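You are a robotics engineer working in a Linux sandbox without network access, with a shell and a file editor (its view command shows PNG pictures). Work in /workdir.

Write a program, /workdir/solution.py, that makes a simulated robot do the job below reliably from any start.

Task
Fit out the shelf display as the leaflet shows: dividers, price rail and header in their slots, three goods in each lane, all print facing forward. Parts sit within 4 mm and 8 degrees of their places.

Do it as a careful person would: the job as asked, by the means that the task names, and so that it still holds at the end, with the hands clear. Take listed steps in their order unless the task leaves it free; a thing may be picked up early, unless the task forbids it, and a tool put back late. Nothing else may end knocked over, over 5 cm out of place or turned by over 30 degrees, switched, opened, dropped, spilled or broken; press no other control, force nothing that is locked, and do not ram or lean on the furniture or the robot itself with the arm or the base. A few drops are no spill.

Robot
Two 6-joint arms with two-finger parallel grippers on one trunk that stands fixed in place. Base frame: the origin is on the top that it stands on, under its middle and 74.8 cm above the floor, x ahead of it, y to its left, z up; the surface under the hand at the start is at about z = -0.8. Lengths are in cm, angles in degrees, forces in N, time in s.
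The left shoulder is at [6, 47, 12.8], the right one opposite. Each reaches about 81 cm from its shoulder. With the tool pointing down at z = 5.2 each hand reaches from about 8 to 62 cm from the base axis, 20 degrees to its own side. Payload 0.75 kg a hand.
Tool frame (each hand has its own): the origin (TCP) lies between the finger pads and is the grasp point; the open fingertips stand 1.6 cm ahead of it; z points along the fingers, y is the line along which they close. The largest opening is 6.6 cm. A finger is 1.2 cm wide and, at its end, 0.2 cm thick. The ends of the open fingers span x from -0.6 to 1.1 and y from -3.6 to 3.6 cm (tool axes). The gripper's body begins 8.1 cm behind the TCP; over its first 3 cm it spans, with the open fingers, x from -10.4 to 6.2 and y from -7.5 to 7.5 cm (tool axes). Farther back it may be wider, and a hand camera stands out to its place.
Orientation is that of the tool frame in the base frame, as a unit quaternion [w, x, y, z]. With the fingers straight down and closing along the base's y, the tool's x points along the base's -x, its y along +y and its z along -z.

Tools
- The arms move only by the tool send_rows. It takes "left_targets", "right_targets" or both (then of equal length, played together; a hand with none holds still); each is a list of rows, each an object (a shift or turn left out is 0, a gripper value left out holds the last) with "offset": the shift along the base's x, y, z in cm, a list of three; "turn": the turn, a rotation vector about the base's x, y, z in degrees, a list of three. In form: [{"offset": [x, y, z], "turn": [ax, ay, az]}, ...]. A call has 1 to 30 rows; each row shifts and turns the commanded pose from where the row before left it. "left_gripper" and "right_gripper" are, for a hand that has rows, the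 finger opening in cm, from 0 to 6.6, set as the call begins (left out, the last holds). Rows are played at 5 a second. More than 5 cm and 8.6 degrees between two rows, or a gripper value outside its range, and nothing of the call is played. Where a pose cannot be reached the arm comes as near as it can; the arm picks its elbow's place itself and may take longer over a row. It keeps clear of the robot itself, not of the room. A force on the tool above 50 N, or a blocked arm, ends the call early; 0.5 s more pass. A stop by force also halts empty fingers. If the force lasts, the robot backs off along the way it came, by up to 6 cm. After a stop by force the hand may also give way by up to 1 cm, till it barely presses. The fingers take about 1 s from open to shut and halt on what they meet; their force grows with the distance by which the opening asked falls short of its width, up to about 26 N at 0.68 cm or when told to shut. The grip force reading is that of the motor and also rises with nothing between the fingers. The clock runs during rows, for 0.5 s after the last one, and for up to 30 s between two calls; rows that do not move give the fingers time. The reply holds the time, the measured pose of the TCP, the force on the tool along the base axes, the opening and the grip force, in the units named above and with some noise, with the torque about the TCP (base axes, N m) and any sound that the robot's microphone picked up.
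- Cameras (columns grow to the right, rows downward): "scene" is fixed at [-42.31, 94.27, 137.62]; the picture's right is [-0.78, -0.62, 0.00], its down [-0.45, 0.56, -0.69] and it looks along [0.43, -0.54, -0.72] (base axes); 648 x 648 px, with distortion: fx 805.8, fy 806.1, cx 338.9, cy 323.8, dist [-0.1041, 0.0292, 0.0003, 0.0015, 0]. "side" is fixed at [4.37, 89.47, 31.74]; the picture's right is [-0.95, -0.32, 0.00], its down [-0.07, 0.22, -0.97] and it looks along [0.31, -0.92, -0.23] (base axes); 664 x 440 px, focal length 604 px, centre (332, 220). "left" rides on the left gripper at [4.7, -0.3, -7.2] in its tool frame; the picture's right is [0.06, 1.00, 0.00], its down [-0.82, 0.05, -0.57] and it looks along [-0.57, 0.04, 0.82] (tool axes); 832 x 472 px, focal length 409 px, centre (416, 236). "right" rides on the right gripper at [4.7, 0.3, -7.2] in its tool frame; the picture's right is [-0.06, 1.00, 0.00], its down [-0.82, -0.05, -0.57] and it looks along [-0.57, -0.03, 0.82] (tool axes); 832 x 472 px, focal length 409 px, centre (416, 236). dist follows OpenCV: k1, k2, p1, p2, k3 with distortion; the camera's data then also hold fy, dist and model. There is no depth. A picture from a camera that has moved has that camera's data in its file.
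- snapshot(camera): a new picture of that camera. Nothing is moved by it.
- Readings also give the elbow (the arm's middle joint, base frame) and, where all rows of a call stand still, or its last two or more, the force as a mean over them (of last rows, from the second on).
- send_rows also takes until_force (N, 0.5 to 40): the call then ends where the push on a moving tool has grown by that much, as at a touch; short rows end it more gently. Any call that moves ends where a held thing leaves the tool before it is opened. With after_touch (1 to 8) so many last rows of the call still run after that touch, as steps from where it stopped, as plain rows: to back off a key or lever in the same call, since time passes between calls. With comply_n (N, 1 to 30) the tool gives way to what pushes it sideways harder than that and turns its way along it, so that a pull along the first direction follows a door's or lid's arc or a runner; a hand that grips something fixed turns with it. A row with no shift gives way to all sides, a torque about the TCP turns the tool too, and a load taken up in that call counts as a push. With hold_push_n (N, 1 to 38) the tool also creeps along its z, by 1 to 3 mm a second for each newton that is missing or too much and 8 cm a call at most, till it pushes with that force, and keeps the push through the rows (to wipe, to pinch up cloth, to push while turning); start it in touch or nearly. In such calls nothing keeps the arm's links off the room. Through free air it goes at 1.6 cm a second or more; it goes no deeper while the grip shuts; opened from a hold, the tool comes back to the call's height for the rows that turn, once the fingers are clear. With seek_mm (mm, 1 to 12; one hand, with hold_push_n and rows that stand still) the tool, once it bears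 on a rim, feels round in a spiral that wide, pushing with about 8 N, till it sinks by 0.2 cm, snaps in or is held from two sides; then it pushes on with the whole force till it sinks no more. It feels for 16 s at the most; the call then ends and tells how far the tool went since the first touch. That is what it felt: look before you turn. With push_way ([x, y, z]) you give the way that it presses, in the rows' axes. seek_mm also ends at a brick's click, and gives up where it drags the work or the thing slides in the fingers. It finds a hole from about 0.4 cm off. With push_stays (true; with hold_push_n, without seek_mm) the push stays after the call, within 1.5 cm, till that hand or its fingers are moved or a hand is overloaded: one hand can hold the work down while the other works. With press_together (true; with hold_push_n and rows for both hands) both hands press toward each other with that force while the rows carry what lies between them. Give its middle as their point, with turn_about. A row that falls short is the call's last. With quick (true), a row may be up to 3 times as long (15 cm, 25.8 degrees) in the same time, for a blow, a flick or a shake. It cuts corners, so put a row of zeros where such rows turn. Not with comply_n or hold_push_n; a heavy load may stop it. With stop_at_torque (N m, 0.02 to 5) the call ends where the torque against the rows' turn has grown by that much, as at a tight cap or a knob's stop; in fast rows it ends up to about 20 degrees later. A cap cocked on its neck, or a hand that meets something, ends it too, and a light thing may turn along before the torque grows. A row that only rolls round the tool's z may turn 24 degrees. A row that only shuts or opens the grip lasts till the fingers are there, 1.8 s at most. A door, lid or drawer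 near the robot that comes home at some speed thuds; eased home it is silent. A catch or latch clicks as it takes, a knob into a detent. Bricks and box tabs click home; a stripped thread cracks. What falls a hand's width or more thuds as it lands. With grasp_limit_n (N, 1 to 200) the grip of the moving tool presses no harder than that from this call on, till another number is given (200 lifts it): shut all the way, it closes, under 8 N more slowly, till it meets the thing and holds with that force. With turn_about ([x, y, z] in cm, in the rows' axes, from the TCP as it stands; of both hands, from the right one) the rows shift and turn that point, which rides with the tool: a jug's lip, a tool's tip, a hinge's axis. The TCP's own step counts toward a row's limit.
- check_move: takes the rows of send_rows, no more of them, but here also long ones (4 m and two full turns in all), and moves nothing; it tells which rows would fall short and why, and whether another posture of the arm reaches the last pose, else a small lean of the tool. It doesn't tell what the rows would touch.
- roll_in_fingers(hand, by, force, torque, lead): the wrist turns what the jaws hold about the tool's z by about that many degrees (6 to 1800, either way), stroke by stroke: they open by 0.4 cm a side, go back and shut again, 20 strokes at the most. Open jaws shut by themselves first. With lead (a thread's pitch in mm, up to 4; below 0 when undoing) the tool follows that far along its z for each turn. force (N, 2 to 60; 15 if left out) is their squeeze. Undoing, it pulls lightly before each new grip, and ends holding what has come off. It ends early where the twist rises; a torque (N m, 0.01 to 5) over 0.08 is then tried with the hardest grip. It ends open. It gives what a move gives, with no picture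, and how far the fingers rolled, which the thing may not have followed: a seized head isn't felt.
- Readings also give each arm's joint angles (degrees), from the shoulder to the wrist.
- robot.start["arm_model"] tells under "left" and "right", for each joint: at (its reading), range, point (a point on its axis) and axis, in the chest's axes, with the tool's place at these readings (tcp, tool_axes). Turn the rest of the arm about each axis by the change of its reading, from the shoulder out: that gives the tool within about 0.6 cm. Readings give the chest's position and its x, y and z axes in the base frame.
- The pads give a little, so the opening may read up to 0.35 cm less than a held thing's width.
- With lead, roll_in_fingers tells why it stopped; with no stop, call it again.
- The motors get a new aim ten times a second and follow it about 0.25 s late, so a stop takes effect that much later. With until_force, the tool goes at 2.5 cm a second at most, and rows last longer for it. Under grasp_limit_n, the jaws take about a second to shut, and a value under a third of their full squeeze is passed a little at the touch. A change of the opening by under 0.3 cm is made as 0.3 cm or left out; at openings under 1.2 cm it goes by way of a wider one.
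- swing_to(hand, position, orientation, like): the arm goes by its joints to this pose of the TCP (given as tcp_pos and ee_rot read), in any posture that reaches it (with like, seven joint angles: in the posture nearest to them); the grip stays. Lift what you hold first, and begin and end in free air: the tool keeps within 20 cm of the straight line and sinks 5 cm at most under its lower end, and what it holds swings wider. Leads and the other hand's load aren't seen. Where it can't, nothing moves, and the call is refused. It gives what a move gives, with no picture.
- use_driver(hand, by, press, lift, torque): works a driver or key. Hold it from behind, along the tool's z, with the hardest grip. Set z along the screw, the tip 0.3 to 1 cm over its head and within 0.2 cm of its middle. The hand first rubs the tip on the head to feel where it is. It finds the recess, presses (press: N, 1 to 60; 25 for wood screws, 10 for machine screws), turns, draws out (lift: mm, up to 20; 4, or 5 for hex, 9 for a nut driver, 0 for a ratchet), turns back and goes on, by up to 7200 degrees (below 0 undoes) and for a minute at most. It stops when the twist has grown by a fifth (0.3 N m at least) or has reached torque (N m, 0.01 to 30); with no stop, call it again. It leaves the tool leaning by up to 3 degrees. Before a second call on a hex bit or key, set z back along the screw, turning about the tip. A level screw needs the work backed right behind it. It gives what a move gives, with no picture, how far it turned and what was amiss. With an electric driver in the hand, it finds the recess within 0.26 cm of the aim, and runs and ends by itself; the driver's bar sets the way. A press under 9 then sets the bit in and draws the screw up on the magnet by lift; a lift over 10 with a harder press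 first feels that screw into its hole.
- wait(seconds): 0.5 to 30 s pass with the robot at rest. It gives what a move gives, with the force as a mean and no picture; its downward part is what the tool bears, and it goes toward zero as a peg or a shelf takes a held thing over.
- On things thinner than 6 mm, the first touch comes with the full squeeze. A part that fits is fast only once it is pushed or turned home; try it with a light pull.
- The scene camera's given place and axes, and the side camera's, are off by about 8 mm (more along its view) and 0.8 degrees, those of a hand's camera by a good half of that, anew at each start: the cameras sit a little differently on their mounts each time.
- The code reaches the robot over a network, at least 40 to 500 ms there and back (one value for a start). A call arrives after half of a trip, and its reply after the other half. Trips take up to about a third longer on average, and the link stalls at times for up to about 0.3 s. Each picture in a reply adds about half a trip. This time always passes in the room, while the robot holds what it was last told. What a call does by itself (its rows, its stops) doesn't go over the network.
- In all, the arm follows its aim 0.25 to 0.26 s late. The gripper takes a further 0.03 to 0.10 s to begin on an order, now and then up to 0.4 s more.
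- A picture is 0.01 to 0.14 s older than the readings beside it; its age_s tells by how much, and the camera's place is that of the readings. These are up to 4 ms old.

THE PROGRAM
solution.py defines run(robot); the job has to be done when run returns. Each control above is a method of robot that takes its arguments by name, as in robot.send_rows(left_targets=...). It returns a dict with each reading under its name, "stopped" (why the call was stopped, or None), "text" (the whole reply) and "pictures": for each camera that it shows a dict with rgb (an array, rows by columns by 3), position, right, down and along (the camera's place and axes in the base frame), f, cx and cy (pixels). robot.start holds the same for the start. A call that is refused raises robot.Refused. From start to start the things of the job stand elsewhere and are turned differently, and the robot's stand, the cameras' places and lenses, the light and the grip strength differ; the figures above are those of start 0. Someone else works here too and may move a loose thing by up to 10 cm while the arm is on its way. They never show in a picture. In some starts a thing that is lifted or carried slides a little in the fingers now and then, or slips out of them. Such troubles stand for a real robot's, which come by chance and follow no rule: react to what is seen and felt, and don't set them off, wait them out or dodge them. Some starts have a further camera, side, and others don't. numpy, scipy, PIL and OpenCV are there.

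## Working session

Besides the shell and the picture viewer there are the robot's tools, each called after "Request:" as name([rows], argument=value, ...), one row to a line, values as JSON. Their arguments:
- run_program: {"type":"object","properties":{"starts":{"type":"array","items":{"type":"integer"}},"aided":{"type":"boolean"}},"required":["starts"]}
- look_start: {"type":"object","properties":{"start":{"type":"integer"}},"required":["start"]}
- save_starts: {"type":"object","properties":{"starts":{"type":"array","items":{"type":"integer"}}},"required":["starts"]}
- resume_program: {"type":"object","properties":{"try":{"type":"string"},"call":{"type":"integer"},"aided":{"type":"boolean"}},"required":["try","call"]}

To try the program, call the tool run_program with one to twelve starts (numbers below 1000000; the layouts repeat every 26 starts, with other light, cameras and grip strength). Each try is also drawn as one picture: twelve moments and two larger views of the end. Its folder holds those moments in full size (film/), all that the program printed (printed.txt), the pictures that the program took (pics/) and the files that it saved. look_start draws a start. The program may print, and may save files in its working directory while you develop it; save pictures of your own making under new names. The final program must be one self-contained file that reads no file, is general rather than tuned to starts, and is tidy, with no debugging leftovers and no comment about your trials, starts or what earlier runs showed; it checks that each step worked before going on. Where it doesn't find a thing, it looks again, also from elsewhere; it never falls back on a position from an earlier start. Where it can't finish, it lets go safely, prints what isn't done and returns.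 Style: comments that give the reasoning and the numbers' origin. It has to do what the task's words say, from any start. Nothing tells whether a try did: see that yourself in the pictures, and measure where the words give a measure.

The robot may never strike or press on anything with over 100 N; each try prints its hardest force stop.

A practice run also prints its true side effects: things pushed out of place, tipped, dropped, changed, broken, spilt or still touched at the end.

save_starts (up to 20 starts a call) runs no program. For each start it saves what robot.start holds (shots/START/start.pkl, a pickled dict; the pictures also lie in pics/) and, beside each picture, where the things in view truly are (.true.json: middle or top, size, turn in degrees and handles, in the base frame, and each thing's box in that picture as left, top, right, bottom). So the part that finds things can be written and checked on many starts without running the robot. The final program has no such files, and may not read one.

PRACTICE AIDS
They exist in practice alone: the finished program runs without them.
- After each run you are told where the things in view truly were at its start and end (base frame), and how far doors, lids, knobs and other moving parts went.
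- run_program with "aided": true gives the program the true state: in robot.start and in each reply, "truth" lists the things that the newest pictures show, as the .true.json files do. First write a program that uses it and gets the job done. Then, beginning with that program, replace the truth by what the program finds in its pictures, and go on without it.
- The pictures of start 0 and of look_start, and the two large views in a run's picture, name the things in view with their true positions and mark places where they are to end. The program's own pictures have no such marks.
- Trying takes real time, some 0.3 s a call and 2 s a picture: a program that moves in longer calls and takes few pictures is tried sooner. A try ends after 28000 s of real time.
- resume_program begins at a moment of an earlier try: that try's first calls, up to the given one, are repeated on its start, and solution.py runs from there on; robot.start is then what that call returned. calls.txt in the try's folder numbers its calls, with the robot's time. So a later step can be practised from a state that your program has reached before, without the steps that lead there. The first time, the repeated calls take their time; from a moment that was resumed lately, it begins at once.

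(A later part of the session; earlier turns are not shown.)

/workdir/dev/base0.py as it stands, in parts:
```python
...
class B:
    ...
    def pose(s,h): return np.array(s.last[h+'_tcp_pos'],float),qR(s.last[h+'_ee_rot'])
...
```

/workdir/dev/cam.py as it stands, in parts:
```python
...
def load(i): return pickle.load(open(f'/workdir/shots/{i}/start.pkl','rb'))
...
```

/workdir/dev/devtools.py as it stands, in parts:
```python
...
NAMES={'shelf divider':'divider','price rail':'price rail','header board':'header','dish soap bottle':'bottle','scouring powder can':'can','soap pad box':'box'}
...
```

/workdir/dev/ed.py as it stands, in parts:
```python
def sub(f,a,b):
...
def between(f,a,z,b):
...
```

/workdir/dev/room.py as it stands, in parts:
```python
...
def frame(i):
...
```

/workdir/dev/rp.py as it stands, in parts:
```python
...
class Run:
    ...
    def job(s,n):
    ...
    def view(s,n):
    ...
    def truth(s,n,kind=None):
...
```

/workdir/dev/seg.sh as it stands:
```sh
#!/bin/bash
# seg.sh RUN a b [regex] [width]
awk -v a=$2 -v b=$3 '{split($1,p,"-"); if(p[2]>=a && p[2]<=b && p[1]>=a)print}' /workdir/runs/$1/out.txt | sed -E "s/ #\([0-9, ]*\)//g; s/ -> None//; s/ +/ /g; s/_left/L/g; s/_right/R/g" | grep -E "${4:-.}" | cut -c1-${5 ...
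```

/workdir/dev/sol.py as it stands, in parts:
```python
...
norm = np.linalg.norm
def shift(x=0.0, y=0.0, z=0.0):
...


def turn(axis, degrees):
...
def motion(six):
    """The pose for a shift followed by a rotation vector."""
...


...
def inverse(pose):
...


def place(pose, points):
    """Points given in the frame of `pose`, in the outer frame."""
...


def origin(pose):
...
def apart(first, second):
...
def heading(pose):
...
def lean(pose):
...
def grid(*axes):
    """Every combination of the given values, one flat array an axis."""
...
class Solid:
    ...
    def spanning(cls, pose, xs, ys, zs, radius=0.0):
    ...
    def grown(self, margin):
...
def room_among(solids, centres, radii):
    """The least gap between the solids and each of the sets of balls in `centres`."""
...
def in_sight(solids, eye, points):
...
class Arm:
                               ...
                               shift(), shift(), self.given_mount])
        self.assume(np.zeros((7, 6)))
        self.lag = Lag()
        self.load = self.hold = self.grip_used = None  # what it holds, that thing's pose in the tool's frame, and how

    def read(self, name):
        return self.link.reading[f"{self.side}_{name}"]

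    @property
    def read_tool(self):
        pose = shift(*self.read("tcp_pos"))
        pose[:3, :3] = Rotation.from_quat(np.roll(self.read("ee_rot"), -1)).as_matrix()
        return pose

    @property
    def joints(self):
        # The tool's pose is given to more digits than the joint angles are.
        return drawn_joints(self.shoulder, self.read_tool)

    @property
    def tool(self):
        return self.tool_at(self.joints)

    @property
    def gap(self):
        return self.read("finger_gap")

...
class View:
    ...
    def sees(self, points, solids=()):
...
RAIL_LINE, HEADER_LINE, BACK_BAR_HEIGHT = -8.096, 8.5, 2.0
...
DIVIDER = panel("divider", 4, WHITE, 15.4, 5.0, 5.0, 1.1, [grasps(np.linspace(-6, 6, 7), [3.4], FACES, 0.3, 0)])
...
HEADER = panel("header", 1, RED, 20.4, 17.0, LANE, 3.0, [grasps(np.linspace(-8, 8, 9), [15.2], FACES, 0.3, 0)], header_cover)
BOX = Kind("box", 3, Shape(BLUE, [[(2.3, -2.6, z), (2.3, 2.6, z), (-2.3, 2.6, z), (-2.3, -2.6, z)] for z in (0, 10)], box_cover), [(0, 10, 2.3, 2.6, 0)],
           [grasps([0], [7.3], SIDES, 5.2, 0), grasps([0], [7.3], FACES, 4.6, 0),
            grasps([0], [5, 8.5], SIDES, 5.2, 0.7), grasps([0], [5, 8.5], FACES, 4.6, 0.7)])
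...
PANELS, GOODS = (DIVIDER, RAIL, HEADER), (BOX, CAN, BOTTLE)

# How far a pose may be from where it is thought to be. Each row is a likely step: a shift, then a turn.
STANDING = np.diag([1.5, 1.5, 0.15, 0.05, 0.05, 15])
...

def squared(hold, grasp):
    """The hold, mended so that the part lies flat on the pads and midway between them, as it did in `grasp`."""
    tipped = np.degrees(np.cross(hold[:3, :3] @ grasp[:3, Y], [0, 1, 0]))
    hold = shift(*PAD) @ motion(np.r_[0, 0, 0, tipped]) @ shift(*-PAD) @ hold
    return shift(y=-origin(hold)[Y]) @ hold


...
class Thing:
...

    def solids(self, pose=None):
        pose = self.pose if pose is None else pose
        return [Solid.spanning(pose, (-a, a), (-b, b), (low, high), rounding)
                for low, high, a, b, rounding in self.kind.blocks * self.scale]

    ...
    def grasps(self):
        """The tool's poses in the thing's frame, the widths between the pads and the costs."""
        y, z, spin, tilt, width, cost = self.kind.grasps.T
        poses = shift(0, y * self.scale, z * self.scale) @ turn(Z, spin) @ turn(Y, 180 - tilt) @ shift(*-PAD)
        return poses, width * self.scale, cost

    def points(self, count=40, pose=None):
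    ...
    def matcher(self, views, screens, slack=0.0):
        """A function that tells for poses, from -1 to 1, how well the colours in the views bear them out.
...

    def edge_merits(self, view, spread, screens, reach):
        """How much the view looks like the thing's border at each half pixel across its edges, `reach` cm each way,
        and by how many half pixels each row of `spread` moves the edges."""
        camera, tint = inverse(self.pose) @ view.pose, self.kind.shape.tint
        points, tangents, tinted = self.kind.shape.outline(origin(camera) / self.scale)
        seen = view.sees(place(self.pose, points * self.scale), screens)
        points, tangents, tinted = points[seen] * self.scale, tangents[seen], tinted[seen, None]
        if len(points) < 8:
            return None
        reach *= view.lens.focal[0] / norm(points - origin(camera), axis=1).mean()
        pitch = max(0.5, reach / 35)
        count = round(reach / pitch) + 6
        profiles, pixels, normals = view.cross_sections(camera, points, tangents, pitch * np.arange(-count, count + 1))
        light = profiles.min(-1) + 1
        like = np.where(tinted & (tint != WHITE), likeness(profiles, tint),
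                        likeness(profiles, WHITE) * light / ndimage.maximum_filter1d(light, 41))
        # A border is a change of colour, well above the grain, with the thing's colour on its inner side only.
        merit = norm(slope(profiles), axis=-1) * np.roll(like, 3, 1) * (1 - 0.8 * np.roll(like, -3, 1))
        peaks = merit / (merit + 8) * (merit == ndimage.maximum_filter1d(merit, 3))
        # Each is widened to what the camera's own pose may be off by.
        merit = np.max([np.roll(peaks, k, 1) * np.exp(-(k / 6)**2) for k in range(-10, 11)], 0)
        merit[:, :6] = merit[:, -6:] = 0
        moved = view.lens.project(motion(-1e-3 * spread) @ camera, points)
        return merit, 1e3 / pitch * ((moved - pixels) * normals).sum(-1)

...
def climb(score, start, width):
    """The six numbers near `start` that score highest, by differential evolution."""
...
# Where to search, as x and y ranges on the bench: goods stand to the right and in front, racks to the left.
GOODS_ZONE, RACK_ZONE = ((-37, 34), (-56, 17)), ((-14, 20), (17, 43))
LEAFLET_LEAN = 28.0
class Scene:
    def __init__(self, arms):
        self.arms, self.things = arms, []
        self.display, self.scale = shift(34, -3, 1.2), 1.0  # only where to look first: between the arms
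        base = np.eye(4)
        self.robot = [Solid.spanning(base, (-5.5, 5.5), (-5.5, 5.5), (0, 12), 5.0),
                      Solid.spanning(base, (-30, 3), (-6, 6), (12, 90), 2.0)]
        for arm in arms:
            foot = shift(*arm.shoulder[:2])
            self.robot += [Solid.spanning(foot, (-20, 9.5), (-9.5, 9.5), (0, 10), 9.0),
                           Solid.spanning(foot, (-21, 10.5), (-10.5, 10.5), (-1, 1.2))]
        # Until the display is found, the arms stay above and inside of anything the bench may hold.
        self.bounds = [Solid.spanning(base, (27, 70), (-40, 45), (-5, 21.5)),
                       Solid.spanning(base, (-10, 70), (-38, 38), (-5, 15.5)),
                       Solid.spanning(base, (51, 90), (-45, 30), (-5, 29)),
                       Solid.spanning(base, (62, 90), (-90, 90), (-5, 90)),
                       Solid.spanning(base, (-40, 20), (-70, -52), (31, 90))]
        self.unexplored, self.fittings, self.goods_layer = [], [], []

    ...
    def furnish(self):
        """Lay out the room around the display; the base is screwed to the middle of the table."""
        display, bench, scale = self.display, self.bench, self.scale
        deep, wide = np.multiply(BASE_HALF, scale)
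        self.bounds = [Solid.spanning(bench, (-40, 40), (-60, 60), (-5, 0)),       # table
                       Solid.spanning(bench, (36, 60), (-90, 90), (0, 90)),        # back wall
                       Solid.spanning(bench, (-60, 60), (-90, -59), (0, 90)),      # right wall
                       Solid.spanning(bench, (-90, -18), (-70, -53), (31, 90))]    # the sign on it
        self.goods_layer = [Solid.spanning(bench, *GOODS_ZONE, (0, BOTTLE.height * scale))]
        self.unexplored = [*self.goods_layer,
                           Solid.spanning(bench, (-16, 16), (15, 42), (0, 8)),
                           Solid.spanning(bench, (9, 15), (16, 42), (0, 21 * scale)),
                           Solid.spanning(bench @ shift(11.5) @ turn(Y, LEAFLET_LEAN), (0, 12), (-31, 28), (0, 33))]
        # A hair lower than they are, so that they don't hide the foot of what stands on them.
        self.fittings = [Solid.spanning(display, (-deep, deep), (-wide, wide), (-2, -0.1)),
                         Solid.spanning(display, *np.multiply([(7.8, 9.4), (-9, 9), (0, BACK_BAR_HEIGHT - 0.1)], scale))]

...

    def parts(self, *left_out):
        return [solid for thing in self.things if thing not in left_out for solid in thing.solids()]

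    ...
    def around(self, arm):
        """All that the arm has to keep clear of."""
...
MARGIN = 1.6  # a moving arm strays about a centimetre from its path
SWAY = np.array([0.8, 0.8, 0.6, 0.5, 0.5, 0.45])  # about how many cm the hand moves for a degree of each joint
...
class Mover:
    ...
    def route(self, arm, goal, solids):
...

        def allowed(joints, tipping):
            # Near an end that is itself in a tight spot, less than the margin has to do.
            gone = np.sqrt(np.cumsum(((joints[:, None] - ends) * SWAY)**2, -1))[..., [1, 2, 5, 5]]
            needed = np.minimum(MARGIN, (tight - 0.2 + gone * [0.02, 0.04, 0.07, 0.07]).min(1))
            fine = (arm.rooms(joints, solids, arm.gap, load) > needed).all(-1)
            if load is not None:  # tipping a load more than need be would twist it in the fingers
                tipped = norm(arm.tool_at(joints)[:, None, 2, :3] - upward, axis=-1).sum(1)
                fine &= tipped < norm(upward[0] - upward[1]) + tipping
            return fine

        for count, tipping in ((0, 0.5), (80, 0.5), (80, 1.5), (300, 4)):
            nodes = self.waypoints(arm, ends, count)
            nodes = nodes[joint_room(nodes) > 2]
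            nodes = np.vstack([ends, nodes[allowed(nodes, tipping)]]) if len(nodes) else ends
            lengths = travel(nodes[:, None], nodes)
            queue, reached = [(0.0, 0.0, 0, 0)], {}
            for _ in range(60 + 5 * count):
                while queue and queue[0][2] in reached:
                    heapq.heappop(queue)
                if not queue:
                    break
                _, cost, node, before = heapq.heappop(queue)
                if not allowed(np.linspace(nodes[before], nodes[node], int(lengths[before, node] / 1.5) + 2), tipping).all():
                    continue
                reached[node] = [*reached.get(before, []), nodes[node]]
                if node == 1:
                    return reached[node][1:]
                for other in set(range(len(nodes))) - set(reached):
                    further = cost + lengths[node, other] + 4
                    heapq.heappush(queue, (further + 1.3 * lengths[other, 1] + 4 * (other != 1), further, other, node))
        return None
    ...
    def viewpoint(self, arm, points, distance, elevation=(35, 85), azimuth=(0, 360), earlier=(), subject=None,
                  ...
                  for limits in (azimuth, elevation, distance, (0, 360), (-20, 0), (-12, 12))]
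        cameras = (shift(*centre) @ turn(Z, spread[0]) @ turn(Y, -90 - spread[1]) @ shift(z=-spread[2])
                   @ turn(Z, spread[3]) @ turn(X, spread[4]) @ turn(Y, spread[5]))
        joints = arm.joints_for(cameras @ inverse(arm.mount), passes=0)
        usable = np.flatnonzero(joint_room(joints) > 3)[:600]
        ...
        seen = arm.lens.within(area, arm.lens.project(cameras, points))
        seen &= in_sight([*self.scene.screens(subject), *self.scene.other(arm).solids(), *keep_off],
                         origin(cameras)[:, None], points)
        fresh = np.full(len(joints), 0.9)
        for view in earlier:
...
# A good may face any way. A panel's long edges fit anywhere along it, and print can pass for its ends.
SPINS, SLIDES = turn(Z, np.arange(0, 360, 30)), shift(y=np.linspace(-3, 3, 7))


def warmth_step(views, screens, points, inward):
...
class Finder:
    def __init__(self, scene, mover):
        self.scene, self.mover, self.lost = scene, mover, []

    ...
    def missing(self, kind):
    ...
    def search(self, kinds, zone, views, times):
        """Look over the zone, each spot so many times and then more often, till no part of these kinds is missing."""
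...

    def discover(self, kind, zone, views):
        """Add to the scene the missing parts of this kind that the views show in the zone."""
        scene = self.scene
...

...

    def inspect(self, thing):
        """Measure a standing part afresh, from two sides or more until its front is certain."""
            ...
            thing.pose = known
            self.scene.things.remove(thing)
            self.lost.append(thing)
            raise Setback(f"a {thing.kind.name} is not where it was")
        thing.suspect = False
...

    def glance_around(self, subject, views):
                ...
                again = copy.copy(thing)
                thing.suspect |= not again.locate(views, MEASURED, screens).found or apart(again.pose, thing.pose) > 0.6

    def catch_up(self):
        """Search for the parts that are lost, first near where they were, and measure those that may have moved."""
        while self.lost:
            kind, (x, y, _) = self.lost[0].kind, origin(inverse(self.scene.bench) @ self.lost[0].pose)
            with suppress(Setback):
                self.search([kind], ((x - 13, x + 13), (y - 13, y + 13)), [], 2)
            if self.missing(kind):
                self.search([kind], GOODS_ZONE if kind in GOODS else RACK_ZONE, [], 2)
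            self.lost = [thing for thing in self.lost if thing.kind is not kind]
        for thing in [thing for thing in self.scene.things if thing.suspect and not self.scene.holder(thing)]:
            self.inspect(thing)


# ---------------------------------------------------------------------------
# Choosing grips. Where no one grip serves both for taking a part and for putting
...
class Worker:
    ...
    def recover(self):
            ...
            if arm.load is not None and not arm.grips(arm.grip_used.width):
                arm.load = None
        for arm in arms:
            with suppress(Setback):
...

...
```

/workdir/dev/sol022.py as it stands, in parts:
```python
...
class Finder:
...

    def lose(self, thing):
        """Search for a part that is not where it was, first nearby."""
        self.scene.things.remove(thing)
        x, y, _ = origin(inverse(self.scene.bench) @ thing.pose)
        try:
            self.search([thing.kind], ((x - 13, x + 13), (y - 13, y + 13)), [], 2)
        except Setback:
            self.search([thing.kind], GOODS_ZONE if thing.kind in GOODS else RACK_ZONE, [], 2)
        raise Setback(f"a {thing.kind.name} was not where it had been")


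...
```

View /workdir/view/a.png

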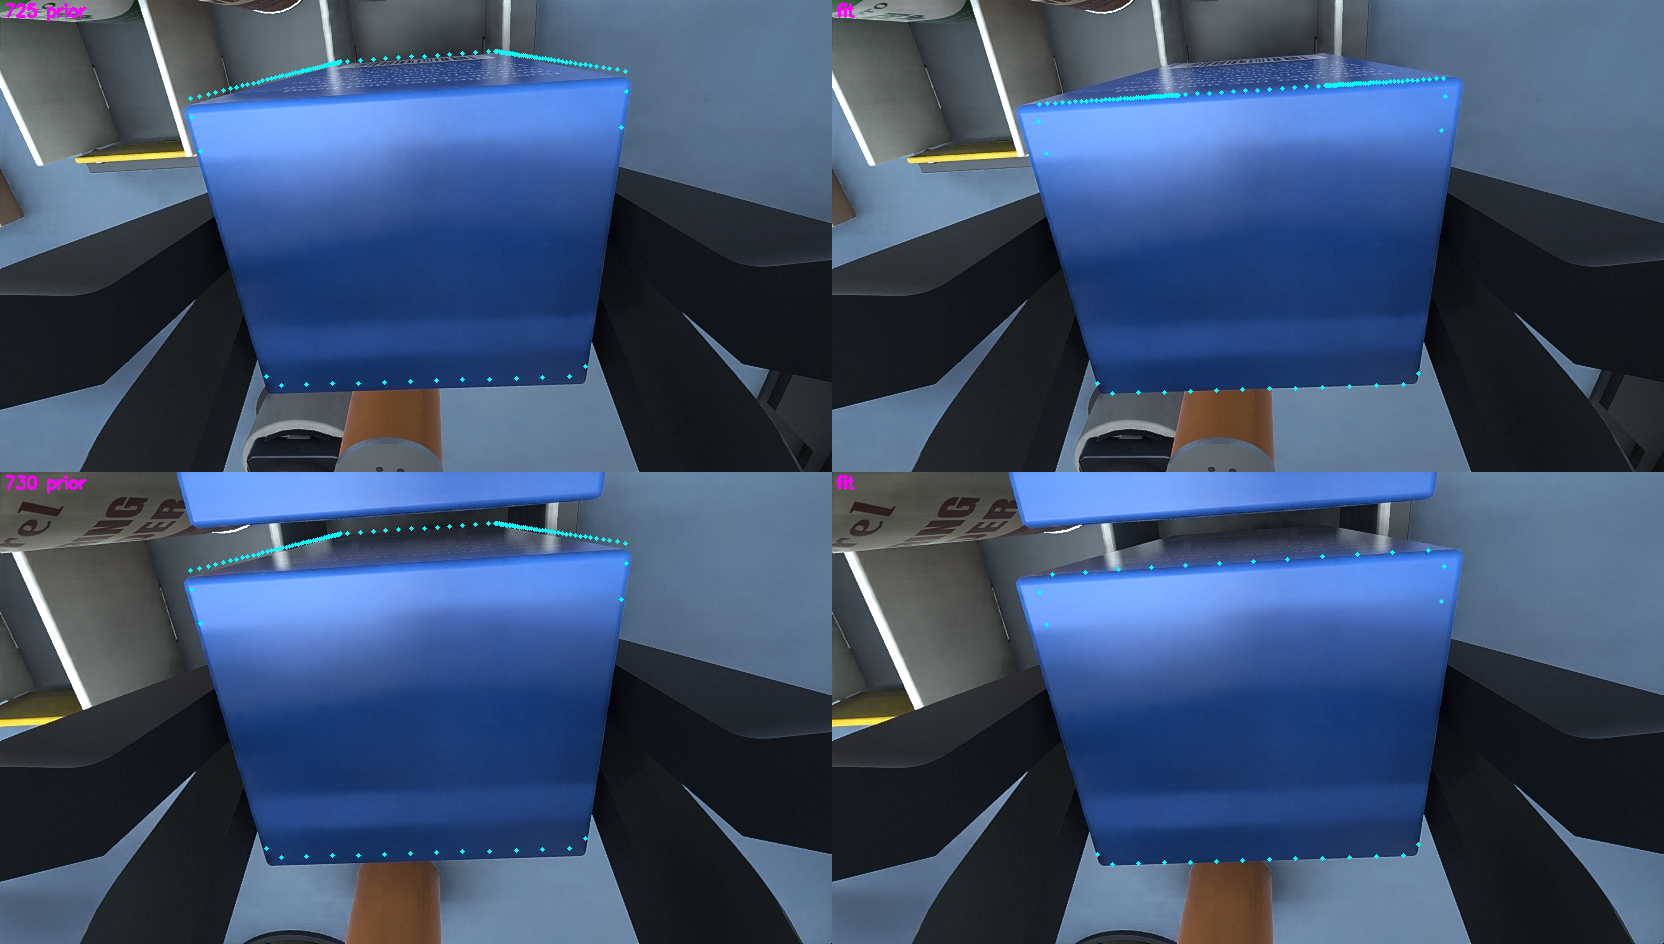

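```bash
cd /workdir/dev; cat > sl.py <<'E'
"""sl.py PREFIX: slides of loads in the fingers, by truth"""
from rp import *
import collections
cnt=collections.Counter()
for d in sorted(glob.glob(f'/workdir/runs/{sys.argv[1]}_*')):
    if not os.path.exists(d+'/log.pkl'): continue
    R=Run(os.path.basename(d))
    if not R.cks: continue
    try: j=R.job(0)
    except Exception as e: print(d,'old'); continue
    for arm in j.scene.arms:
        last=None; side=arm.side
        for n in sorted(R.log):
            name,a,r=R.log[n]
            if 'left_tcp_pos' not in r: continue
            arm.link.reading=r
            if r['stopped'] and 'left the tool' in r['stopped'] and side+'_targets' in a: print(d[14:],n,side,'OUT',last and last[0],'after',round(r['t']-t0,1),'s')
            if r[side+'_grasp_force']<3: last=None; continue
            T=[t for t in R.truth(n) if t['name'] in NAMES and (t['name'] in ('shelf divider','price rail','header board'))==(arm.gap<1) and (last is None or t['name']==last[0])]
            if not T: continue
            loc=[place(inverse(arm.tool),[t['centre']])[0] for t in T]
            k=np.argmin([norm(l-(last[1] if last else [0,0,3]))+3*abs(l[1]) for l in loc])
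            if last is None: cnt[T[k]['name']]+=1; t0=r['t']; n0=n
            elif .45<norm((loc[k]-last[1])[[0,2]])<5 and n>n0+1 and not arm.pressed: print(d[14:],n,side,T[k]['name'],loc[k]-last[1],'tilt',last[2],T[k]['tilt'],'F',r[side+'_grasp_force'],'z',T[k]['foot_top_z'][0],'t',round(r['t']-t0,1))
            last=(T[k]['name'],loc[k],T[k]['tilt'])
print(cnt)
E
python3 sl.py "02[2-5]" | tail -70
```

```text
022_start21 493 right dish soap bottle [ 0.48 -0.12  0.1 ] tilt 1 1 F 12.6 z 12.2 t 18.4
022_start9 85 left shelf divider [-0.54  0.07 -0.26] tilt 1 4 F 27.5 z 18.2 t 11.8
023_start0 556 right dish soap bottle [ 0.4  -0.39  0.25] tilt 1 38 F 13.1 z 16.0 t 20.2
023_start0 640 right soap pad box [-0.73 -0.54 -0.03] tilt 0 0 F 6.5 z 15.8 t 13.1
023_start0 680 right dish soap bottle [0.44 0.36 0.37] tilt 51 42 F 12.3 z 8.2 t 22.9
023_start2 364 right dish soap bottle [-0.39 -0.16 -0.29] tilt 1 1 F 10.9 z 15.1 t 11.2
023_start2 535 right scouring powder can [ 0.55  0.05 -0.07] tilt 1 4 F 11.2 z 15.3 t 12.7
025_start2 519 right scouring powder can [-0.62  0.   -0.2 ] tilt 0 6 F 11.1 z 17.2 t 12.8
025_start2 630 right scouring powder can [-0.44  0.06 -0.12] tilt 1 1 F 11.3 z 15.7 t 12.5
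025_start23 483 left dish soap bottle [-0.58 -0.27 -0.11] tilt 1 6 F 10.7 z 14.1 t 13.1
025_start23 595 left soap pad box [ 0.54 -0.2  -0.01] tilt 0 39 F 5.7 z 17.8 t 24.7
025_start23 301 right soap pad box [ 0.43 -0.24  0.26] tilt 0 3 F 6.6 z 21.0 t 13.0
025_start23 376 right scouring powder can [0.51 0.21 0.15] tilt 0 44 F 10.0 z 17.4 t 14.5
025_start23 514 right scouring powder can [-0.47 -0.35 -0.13] tilt 0 8 F 9.5 z 22.3 t 13.0
025_start4 728 left OUT dish soap bottle after 5.6 s
025_start5 257 left shelf divider [ 0.21 -0.14  0.66] tilt 0 0 F 32.8 z 16.7 t 11.1
025_start5 340 left price rail [-0.35 -0.37  0.36] tilt 3 19 F 32.7 z 25.1 t 13.7
025_start5 647 left dish soap bottle [ 0.57  0.5  -0.13] tilt 0 3 F 10.5 z 17.3 t 13.4
025_start5 849 left OUT dish soap bottle after 4.9 s
025_start5 683 right scouring powder can [-0.58 -0.4  -0.03] tilt 1 7 F 10.0 z 16.4 t 21.9
025_start5 821 right dish soap bottle [-0.61 -0.3   0.18] tilt 10 1 F 9.6 z 17.2 t 22.3
025_start5 998 right OUT scouring powder can after 12.3 s
025_start6 69 right shelf divider [-0.71  0.37 -0.17] tilt 5 0 F 32.7 z 17.0 t 8.9
025_start6 123 right shelf divider [-0.44  0.45 -0.19] tilt 15 0 F 32.7 z 17.0 t 7.6
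025_start6 328 right dish soap bottle [0.8  0.7  0.31] tilt 1 11 F 10.0 z 22.2 t 15.4
025_start6 366 right scouring powder can [ 0.67 -0.74 -0.01] tilt 0 0 F 10.0 z 17.2 t 10.1
025_start6 406 right soap pad box [-1.62 -0.33 -0.15] tilt 0 10 F 7.0 z 15.9 t 12.8
025_start6 407 right soap pad box [ 0.54 -1.29 -0.11] tilt 10 4 F 7.4 z 16.5 t 19.3
025_start6 476 right scouring powder can [ 0.61 -0.1  -0.13] tilt 0 0 F 10.3 z 17.6 t 12.8
025_start6 515 right soap pad box [ 1.   -0.27  0.04] tilt 4 0 F 6.6 z 17.2 t 24.8
025_start6 615 right dish soap bottle [ 1.15  0.47 -0.23] tilt 0 0 F 9.9 z 16.2 t 12.3
025_start6 657 right scouring powder can [-0.32 -1.02  0.54] tilt 0 6 F 10.0 z 18.3 t 12.9
025_start6 658 right scouring powder can [ 0.51 -0.27 -0.02] tilt 6 1 F 9.3 z 19.7 t 16.9
025_start8 379 right scouring powder can [ 0.49 -0.21  0.23] tilt 0 35 F 9.7 z 13.2 t 14.3
025_start8 380 right scouring powder can [-0.45 -0.21 -0.07] tilt 35 15 F 9.5 z 13.7 t 20.9
025_start8 422 right OUT soap pad box after 9.6 s
025_start8 425 right shelf divider [0.44 0.28 2.01] tilt 6 6 F 24.5 z -0.4 t 4.3
Counter({'shelf divider': 90, 'soap pad box': 52, 'dish soap bottle': 47, 'scouring powder can': 40, 'price rail': 33, 'header board': 10})
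```

```bash
cd /workdir/dev; ./seg.sh 025_start3 0 30 . 150 | uniq -c | head -24; python3 - <<'E'
import pickle,numpy as np
L=pickle.load(open('/workdir/runs/025_start3/log.pkl','rb'))
for n,name,a,r in L[:14]:
    if 'left_tcp_pos' in r and name!='snapshot': print(n,name,[k for k in a][:1],r['right_joint angles'],r['right_tcp_pos'],r['left_tcp_pos'],r['stopped'])
E
```

```text
      1  0-3 look left [24,45] -> [003L] 
      1  3-5 look left [24,45] -> [005L] 
      1  5-6 park left 
      1  6-6 solve -> [<35.49 4.90 1.53 h6.9 l0.0>,1.027] 
      1  6-6 look right [24,45] -> [] (5.0s)
      1  6-6 look right [24,45] -> [] (6.0s)
      1  6-6 look right [24,45] -> [] (4.9s)
      1  6-6 look right [24,45] -> [] (4.6s)
      1  6-6 look right [24,45] -> [] (4.5s)
      1  6-6 look right [24,45] -> [] (4.4s)
      1  6-6 look right [24,45] -> [] (4.5s)
      1  6-6 look right [24,45] -> [] (4.7s)
      1  6-6 look right [24,45] -> [] (4.1s)
      1  6-6 look right [24,45] -> [] (5.6s)
      1  0-6 calibrate -> !! Setback("the right camera does not find the display's base") (48.9s)
      1  0-6 survey -> !! Setback("the right camera does not find the display's base") (48.9s)
      1 SETBACK 6 the right camera does not find the display's base
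      1  7-7 rise left 
      1  7-7 rise right 
      1  6-7 recover 
      1  7-9 look left [24,45] -> [009L] 
      1  9-12 look left [24,45] -> [012L] 
      1  12-14 park left 
      1  14-14 solve -> [<34.13 4.19 2.07 h6.7 l0.0>,1.008] 
1 swing_to ['hand'] [0.1, -19.1, 0.0, 91.1, -0.1, 109.0, 0.1] [29.99, -47.0, 32.35] [33.8, 9.73, 21.51] None
2 send_rows ['left_targets'] [0.1, -19.1, 0.0, 91.1, -0.1, 109.0, 0.1] [29.99, -47.0, 32.35] [21.68, 3.37, 34.75] None
4 send_rows ['left_targets'] [0.1, -19.1, 0.0, 91.1, -0.1, 109.0, 0.1] [29.99, -47.0, 32.35] [42.07, 15.67, 29.07] None
6 send_rows ['left_targets'] [0.1, -19.1, 0.0, 91.1, -0.1, 109.0, 0.1] [29.99, -47.0, 32.35] [45.59, 40.12, 32.71] None
7 wait ['seconds'] [0.1, -19.1, 0.0, 91.1, -0.1, 109.0, 0.1] [29.99, -47.01, 32.35] [45.59, 40.13, 32.71] None
8 send_rows ['left_targets'] [0.1, -19.1, 0.0, 91.1, -0.1, 109.0, 0.1] [29.99, -47.01, 32.35] [35.92, 20.71, 28.75] None
10 send_rows ['left_targets'] [0.1, -19.1, 0.0, 91.1, -0.1, 109.0, 0.1] [29.99, -47.0, 32.35] [18.54, 7.95, 30.82] None
11 send_rows ['left_targets'] [0.1, -19.1, 0.0, 91.1, -0.1, 109.0, 0.1] [29.99, -47.0, 32.35] [17.57, 7.6, 31.16] None
13 send_rows ['left_targets'] [0.1, -19.1, 0.0, 91.1, -0.1, 109.0, 0.1] [29.99, -47.0, 32.35] [39.94, 25.2, 30.59] None
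14 send_rows ['left_targets'] [0.1, -19.1, 0.0, 91.1, -0.1, 109.0, 0.1] [29.99, -47.0, 32.35] [45.67, 40.27, 32.57] None
```

```bash
cd /workdir/dev; cat src/a_geom.py | sed -n 1,95p; grep -n "def \|^class " src/b_solid.py src/d_view.py; sed -n '/^class View/,$p' src/d_view.py; cat ed.py
```

```text
import copy
import heapq
import itertools
from collections import Counter, namedtuple
from contextlib import suppress
from functools import cached_property

import cv2
import numpy as np
from scipy import ndimage
from scipy.optimize import least_squares
from scipy.spatial.transform import Rotation

# ---------------------------------------------------------------------------
# Poses are 4 x 4 matrices in cm, angles are in degrees. The helpers also take
# stacks of them, so that thousands of candidates can be weighed at once.
# ---------------------------------------------------------------------------

X, Y, Z = 0, 1, 2
norm = np.linalg.norm


def shift(x=0.0, y=0.0, z=0.0):
    offset = np.stack(np.broadcast_arrays(x, y, z), -1)
    pose = np.tile(np.eye(4), offset.shape[:-1] + (1, 1))
    pose[..., :3, 3] = offset
    return pose


def turn(axis, degrees):
    angle = np.radians(degrees)
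    pose = np.tile(np.eye(4), np.shape(angle) + (1, 1))
    i, j = (axis + 1) % 3, (axis + 2) % 3
    pose[..., i, i] = pose[..., j, j] = np.cos(angle)
    pose[..., j, i] = np.sin(angle)
    pose[..., i, j] = -np.sin(angle)
    return pose


def motion(six):
    """The pose for a shift followed by a rotation vector."""
    pose = shift(*six[..., :3].T)
    pose[..., :3, :3] = Rotation.from_rotvec(six[..., 3:], degrees=True).as_matrix()
    return pose


def difference(first, second):
    """The shift and rotation vector that take `first` to `second`, in the axes of `first`."""
    step = inverse(first) @ second
    return np.concatenate([origin(step), Rotation.from_matrix(step[..., :3, :3]).as_rotvec(degrees=True)], -1)


def inverse(pose):
    return np.linalg.inv(pose)


def place(pose, points):
    """Points given in the frame of `pose`, in the outer frame."""
    return np.asarray(points) @ np.swapaxes(pose[..., :3, :3], -1, -2) + pose[..., None, :3, 3]


def origin(pose):
    return pose[..., :3, 3]


def apart(first, second):
    return norm(origin(second) - origin(first), axis=-1)


def heading(pose):
    return np.degrees(np.arctan2(pose[..., 1, 0] - pose[..., 0, 1], pose[..., 0, 0] + pose[..., 1, 1]))


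def lean(pose):
    return np.degrees(np.arccos(np.clip(pose[..., 2, 2], -1, 1)))


def rotation_between(first, second):
    change = second[..., :3, :3] @ np.swapaxes(first[..., :3, :3], -1, -2)
    return Rotation.from_matrix(change).as_rotvec(degrees=True)


def wrap(degrees, period=360.0):
    return (degrees + period / 2) % period - period / 2


def unit(vectors):
    return vectors / np.maximum(norm(vectors, axis=-1, keepdims=True), 1e-9)


def grid(*axes):
    """Every combination of the given values, one flat array an axis."""
    return [a.ravel() for a in np.meshgrid(*axes, indexing="ij")]


src/b_solid.py:11:class Solid:
src/b_solid.py:14:    def __init__(self, pose, half, radius=0.0):
src/b_solid.py:20:    def spanning(cls, pose, xs, ys, zs, radius=0.0):
src/b_solid.py:24:    def moved(self, pose):
src/b_solid.py:27:    def grown(self, margin):
src/b_solid.py:30:    def balls(self):
src/b_solid.py:38:    def distance(self, points):
src/b_solid.py:44:    def hides(self, eye, points):
src/b_solid.py:58:def room_among(solids, centres, radii):
src/b_solid.py:73:def in_sight(solids, eye, points):
src/d_view.py:19:class Lens:
src/d_view.py:22:    def __init__(self, picture):
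src/d_view.py:30:    def project(self, camera, points):
src/d_view.py:34:    def rays(self, pixels):
src/d_view.py:37:    def free_area(self, mount, gap):
src/d_view.py:49:    def within(self, area, pixels):
src/d_view.py:54:class View:
src/d_view.py:57:    def __init__(self, arm, picture, gap, in_front):
src/d_view.py:65:    def reckon_pose(self):
src/d_view.py:69:    def area(self):
src/d_view.py:72:    def project(self, points):
src/d_view.py:75:    def sees(self, points, solids=()):
src/d_view.py:80:    def colours(self, pixels):
src/d_view.py:87:    def finger_colour(self):
src/d_view.py:91:    def tinted(self, tint):
src/d_view.py:100:    def cross_sections(self, camera, points, tangents, steps):
src/d_view.py:113:def picture_pose(picture):
src/d_view.py:120:def along_edge(start, end, count, inset=0.1):
src/d_view.py:127:def slope(profiles):
src/d_view.py:132:def likeness(rgb, tint):
class View:
    """One picture of a hand camera; `in_front` are the solids of the other arm at that moment."""

    def __init__(self, arm, picture, gap, in_front):
        self.arm, self.lens, self.gap, self.in_front = arm, arm.lens, gap, in_front
        self.rgb = np.ascontiguousarray(picture["rgb"])
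        if "dist" in picture:
            self.rgb = cv2.undistort(self.rgb, self.lens.matrix, np.asarray(picture["dist"], float))
        self.joints = drawn_joints(arm.shoulder, picture_pose(picture) @ inverse(arm.given_mount))
        self.reckon_pose()

    def reckon_pose(self):
        self.pose = self.arm.tool_at(self.joints) @ self.arm.mount

    @cached_property
    def area(self):
        return self.lens.free_area(self.arm.mount, self.gap)

    def project(self, points):
        return self.lens.project(self.pose, points)

    def sees(self, points, solids=()):
        seen = self.lens.within(self.area, self.project(points))
        seen[seen] = in_sight([*solids, *self.in_front], origin(self.pose), points[seen])
        return seen

    def colours(self, pixels):
        flat = pixels.reshape(-1, 2)
        # cv2.remap wants a 2-D map with fewer than 2^15 columns.
        padded = np.resize(flat, (len(flat) // 1024 + 1, 1024, 2)).astype(np.float32)
        found = cv2.remap(self.rgb, padded, None, cv2.INTER_LINEAR, borderMode=cv2.BORDER_REPLICATE)
        return found.reshape(-1, 3)[:len(flat)].reshape(*pixels.shape[:-1], 3) * self.lens.balance

    def finger_colour(self):
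        x, side, z = grid([0.2, 0.5, 0.8], [-1, 1], [0.8, 1.0, 1.2])
        return self.colours(self.lens.project(self.arm.mount, np.c_[x, side * self.gap / 2, z])).mean(0)

    def tinted(self, tint):
        """For each pixel of the picture at half size, how much it has the tint."""
        small = cv2.resize(self.rgb, None, fx=0.5, fy=0.5, interpolation=cv2.INTER_AREA)
        like = likeness(small * self.lens.balance, tint)
        if tint == WHITE:  # of a white panel only the lit top stands out, as a narrow bright line
            light = small.min(2)
            like *= np.clip((light / (cv2.morphologyEx(light, cv2.MORPH_OPEN, np.ones((8, 8))) + 1.0) - 1.08) / 0.17, 0, 1)
        return like

    def cross_sections(self, camera, points, tangents, steps):
        """Colours at these steps, in pixels, across the projected edges; also the edges' pixels and normals.

        Seen in the picture, an edge's inner side is on the right of its tangent; it comes first.
        """
        pixels = self.lens.project(camera, points)
        along = unit(self.lens.project(camera, points + 0.01 * tangents) - pixels)
        normals = np.stack([along[:, 1], -along[:, 0]], -1)
        lines = pixels[:, None] + steps[:, None] * normals[:, None]
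        strips = lines + np.array([-1, 0, 1])[:, None, None, None] * along[:, None]
        return self.colours(strips).mean(0), pixels, normals


def picture_pose(picture):
    pose = shift(*picture["position"])
    axes = np.array([picture["right"], picture["down"], picture["along"]]).T
    pose[:3, :3] = Rotation.from_matrix(axes).as_matrix()
    return pose


def along_edge(start, end, count, inset=0.1):
    """Points along an edge, clear of its corners, each with the edge's direction."""
    start, end = np.asarray(start, float), np.asarray(end, float)
    share = np.linspace(inset, 1 - inset, count)[:, None]
    return np.hstack([start + share * (end - start), np.tile(unit(end - start), (count, 1))])


def slope(profiles):
    """The change a pixel along profiles that are sampled every half pixel."""
    return 2 * ndimage.gaussian_filter1d(profiles, 1.3, axis=1, order=1, mode="nearest")


def likeness(rgb, tint):
    hue, saturation, value = np.moveaxis(cv2.cvtColor(rgb.astype(np.float32), cv2.COLOR_RGB2HSV), -1, 0)
    if tint == WHITE:
        return np.clip((0.36 - saturation) / 0.16, 0, 1)
    middle, spread, least = tint
    shares = (saturation - least) / 0.14 + 0.5, (spread - np.abs(wrap(hue - middle))) / 6 + 0.5, value / 15 - 1
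    return np.clip(shares, 0, 1).prod(0)
def sub(f,a,b):
    import glob
    f=glob.glob(f'/workdir/dev/src/{f}*.py')[0] if len(f)<3 else f
    s=open(f).read(); assert s.count(a)==1,(f,a,s.count(a)); open(f,'w').write(s.replace(a,b))
def between(f,a,z,b):
    import glob
    f=glob.glob(f'/workdir/dev/src/{f}*.py')[0] if len(f)<3 else f
    s=open(f).read(); assert s.count(a)==1,(f,a,s.count(a)); i=s.index(a); j=s.index(z,i+1) if z else len(s); open(f,'w').write(s[:i]+b+s[j:])
```

```bash
cd /workdir/dev; cp sol.py sol025.py; cat > e1.py <<'E'
from ed import *
# --- routes
sub('g',"(-70, -52), (31, 90))]","(-70, -53), (31, 90))]")
sub('h',"""        def allowed(joints, tipping):
            # Near an end that is itself in a tight spot, less than the margin has to do.
            gone = np.sqrt(np.cumsum(((joints[:, None] - ends) * SWAY)**2, -1))[..., [1, 2, 5, 5]]
            needed = np.minimum(MARGIN, (tight - 0.2 + gone * [0.02, 0.04, 0.07, 0.07]).min(1))
""","""        def allowed(joints, tipping, closer):
            # Near an end that is itself in a tight spot, less than the margin has to do.
            gone = np.sqrt(np.cumsum(((joints[:, None] - ends) * SWAY)**2, -1))[..., [1, 2, 5, 5]]
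            needed = np.minimum(MARGIN, (tight - closer * np.array([3, 1, 1, 1]) + gone * [0.02, 0.04, 0.07, 0.07]).min(1))
""")
sub('h',"for count, tipping in ((0, 0.5), (80, 0.5), (80, 1.5), (300, 4)):","for count, *leeway in ((0, 0.5, 0.2), (80, 0.5, 0.2), (80, 1.5, 0.2), (300, 4, 0.5)):")
sub('h',"nodes[allowed(nodes, tipping)]","nodes[allowed(nodes, *leeway)]")
sub('h',"/ 1.5) + 2), tipping).all():","/ 1.5) + 2), *leeway).all():")
sub('h',"""        seen &= in_sight([*self.scene.screens(subject), *self.scene.other(arm).solids(), *keep_off],
                         origin(cameras)[:, None], points)
""","""        seen &= in_sight(self.scene.screens(subject) + self.scene.other(arm).solids(), origin(cameras)[:, None], points)
""")
# --- things
between('f',"# How far a pose may be from","def squared",'''def likely_steps(sizes, frame=shift()):
    """How far a pose may be off, as six rows of a shift and a turn: along and about the axes of a frame on the part."""
    axes = frame[:3, :3].T
    return np.diag(sizes) @ np.block([[axes, 0 * axes], [np.radians(np.cross(origin(frame), axes)), axes]])


STANDING = likely_steps([1.5, 1.5, 0.15, 0.05, 0.05, 15])
FALLEN = likely_steps([0.8, 0.8, 0.8, 7, 7, 15], shift(z=6))
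SLOTTED = likely_steps([1, 1, 0.2, 0.2, 1, 5])
MEASURED = likely_steps([0.3, 0.3, 0.05, 0.05, 0.1, 1])


''')
sub('f','''    def solids(self, pose=None):
''','''    @property
    def fallen(self):
        return self.kind in GOODS and lean(self.pose) > 5

    @property
    def middle(self):
        """From the thing's foot to its middle."""
        return shift(z=self.kind.height * self.scale / 2)

    def solids(self, pose=None):
''')
sub('f','''        return poses, width * self.scale, cost
''','''        # A lying thing may have to be taken above its middle, where the fingertips can't get down beside it.
        raised = np.array([[0], [0.5], [1.3 if self.kind is BOX else 0.7]] if 60 < lean(self.pose) < 120 else [[0]])
        poses = shift(*(raised * self.pose[Z, :3]).T)[:, None] @ poses
        return np.concatenate(poses), np.tile(width * self.scale, len(raised)), (cost + 2 * raised).ravel()
''')
sub('f','''    def edge_merits(self''','''    def nestle(self, views, screens):
        """Move the thing from a very rough pose to where its colours fit best."""
        match, centre = self.matcher(views, screens), self.pose @ self.middle

        def posed(steps):
            return centre @ motion(steps * [1.5, 1.5, 1.5, 25, 25, 60]) @ inverse(self.middle)

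        self.pose = posed(climb(lambda steps: match(posed(steps), 200), np.zeros(6), 1))

    def edge_merits(self''')
# --- scene
sub('g',"self.arms, self.things = arms, []","self.arms, self.things, self.lost = arms, [], []")
sub('g','''    def parts(self''','''    def lose(self, thing):
        """Note that the thing has to be searched for. If it has fallen, it may have struck the goods around."""
        self.things.remove(thing)
        self.lost.append(thing)
        for other in self.things:
            other.suspect |= other.kind in GOODS and norm((origin(other.pose) - origin(thing.pose))[:2]) < 12

    def parts(self''')
# --- finder
sub('i',"self.scene, self.mover, self.lost = scene, mover, []","self.scene, self.mover, self.random = scene, mover, np.random.default_rng(2)")
sub('i',"shift(y=np.linspace(-3, 3, 7))\n","shift(y=np.linspace(-3, 3, 7))\nTUMBLES = np.concatenate([SPINS, turn(X, 180) @ SPINS])\n")
between('i',"    def discover(self","    def inspect(self",'''    def likely_poses(self, kind, zone):
        scene = self.scene
        if kind in PANELS:  # the racks hold the panels as high, and about the same way round, as the display does
            steps = (1.5, 0.4) if kind is DIVIDER else (0.4, 1.5)
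            x, y, spin = grid(*(np.arange(*span, step) for span, step in zip(zone, steps)), np.arange(-6, 7, 3))
            return (scene.display @ shift(x, y, BACK_BAR_HEIGHT * scene.scale * (kind is HEADER))
                    @ turn(Z, spin + 90 * (kind is DIVIDER)))
        if not scene.lost:
            return scene.bench @ shift(*grid(*(np.arange(*span, 1.5) for span in zone)))
        # A good that has fallen mostly stands or lies on the table, but it may lean, or rest on other things.
        count = 40000
        x, y, way, spin, slant = (self.random.uniform(*span, count) for span in (*zone, (0, 360), (0, 360), (0, 180)))
        z = 2.4 + 3 * np.abs(np.cos(np.radians(slant))) + 10 * self.random.uniform(size=count)**3
        return (scene.bench @ shift(x, y, z) @ turn(Z, way) @ turn(X, slant) @ turn(Z, spin)
                @ shift(z=-kind.height * scene.scale / 2))

    def discover(self, kind, zone, views):
        """Add to the scene the missing parts of this kind that the views show in the zone."""
        scene = self.scene
        if not self.missing(kind):
            return
        poses, dropped = self.likely_poses(kind, zone), kind in GOODS and bool(scene.lost)
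        views = [view for view in views if view.sees(origin(poses[::7])).any()]
        alike = [solid.grown(0.6) for thing in scene.things if thing.kind is kind for solid in thing.solids()]
        scores = Thing(kind, poses[0], scene.scale).matcher(views, alike if dropped else scene.screens(), 0.4)(poses, 40)
        middles = place(poses, [[0, 0, kind.height / 2]])
        for _ in range(self.missing(kind) + 3):
            taken = scene.parts()
            scores[room_among(taken, middles, 0) < 2] = 0
            if not self.missing(kind) or scores.max() < 0.2:
                break
            thing = Thing(kind, poses[scores.argmax()], scene.scale)
            scores[room_among(thing.solids(), middles, 0) < 1] = 0
            if dropped:
                thing.nestle(views, scene.screens())
            if self.locate(thing, views).found and room_among(taken, thing.points(), 0) > (-0.5 if dropped else 0.1):
                scene.things.append(thing)

    def locate(self, thing, views):
        scene, screens, here = self.scene, self.scene.screens(thing), shift([0])
        if thing.kind in PANELS:
            return thing.locate(views, SLOTTED, screens, here if thing.sure else SLIDES)
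        if thing.fallen:
            sighting = thing.locate(views, FALLEN, screens, here if thing.sure else thing.middle @ TUMBLES @ inverse(thing.middle))
            if thing.fallen:
                return sighting
        thing.pose = shift(*origin(thing.pose)) @ turn(Z, heading(thing.pose))
        return thing.locate(views, STANDING, screens, here if thing.sure else SPINS)

''')
sub('i',"scene, screens, here = self.scene, self.scene.screens(thing), shift([0])","screens, here = self.scene.screens(thing), shift([0])")
sub('i','''            self.scene.things.remove(thing)
            self.lost.append(thing)
''','''            self.scene.lose(thing)
''')
sub('i',"apart(again.pose, thing.pose) > 0.6","apart(again.pose, thing.pose) > 0.3")
between('i',"    def catch_up(self",None,'''    def catch_up(self):
        """Measure the parts that may have moved, and search for those that are lost, first near where they were."""
        scene = self.scene
        for thing in [thing for thing in scene.things if thing.suspect]:
            with suppress(Setback):
                self.inspect(thing)
        while scene.lost:
            kind, (x, y, _) = scene.lost[0].kind, origin(inverse(scene.bench) @ scene.lost[0].pose)
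            with suppress(Setback):
                self.search([kind], ((x - 15, x + 15), (y - 15, y + 15)), [], 3)
            if self.missing(kind):
                self.search([kind], TABLE if kind in GOODS else RACK_ZONE, [], 2)
            scene.lost = [thing for thing in scene.lost if thing.kind is not kind]
''')
sub('g',"GOODS_ZONE, RACK_ZONE = ((-37, 34), (-56, 17)), ((-14, 20), (17, 43))","GOODS_ZONE, RACK_ZONE, TABLE = ((-37, 34), (-56, 17)), ((-14, 20), (17, 43)), ((-40, 36), (-59, 60))")
sub('g',"Solid.spanning(bench, (-40, 40), (-60, 60), (-5, 0)),       # table","Solid.spanning(bench, *TABLE, (-5, 0)),")
sub('k','''                arm.load = None
        for arm in arms:''','''                self.scene.lose(arm.load)
                arm.load = None
        for arm in arms:''')
E
PYTHONPATH=. python3 e1.py; python3 - <<'E'
import pickle
L=pickle.load(open('/workdir/runs/025_start8/log.pkl','rb'))
r=L[430][3]
print([t for t in r['truth'] if t['name']=='soap pad box' and t['tilt']>20], set(t['name'] for x in L for t in x[3].get('truth') or []))
print([n for n,name,a,r in L if n>422 and name=='snapshot'][:20])
E
```

```text
[{'name': 'soap pad box', 'centre': [34.6, -14.6, 2.4], 'size': [4.9, 4.4, 9.5], 'yaw': 101.0, 'tilt': 99, 'foot_top_z': [-0.9, 5.7]}] {'dish soap bottle', 'leaflet', 'soap pad box', 'shelf divider', 'header board', 'price rail', 'scouring powder can'}
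[429, 431, 434, 436, 438, 440, 442, 444, 446, 449, 451, 453, 456, 458, 460, 462, 465, 467, 471, 473]
```

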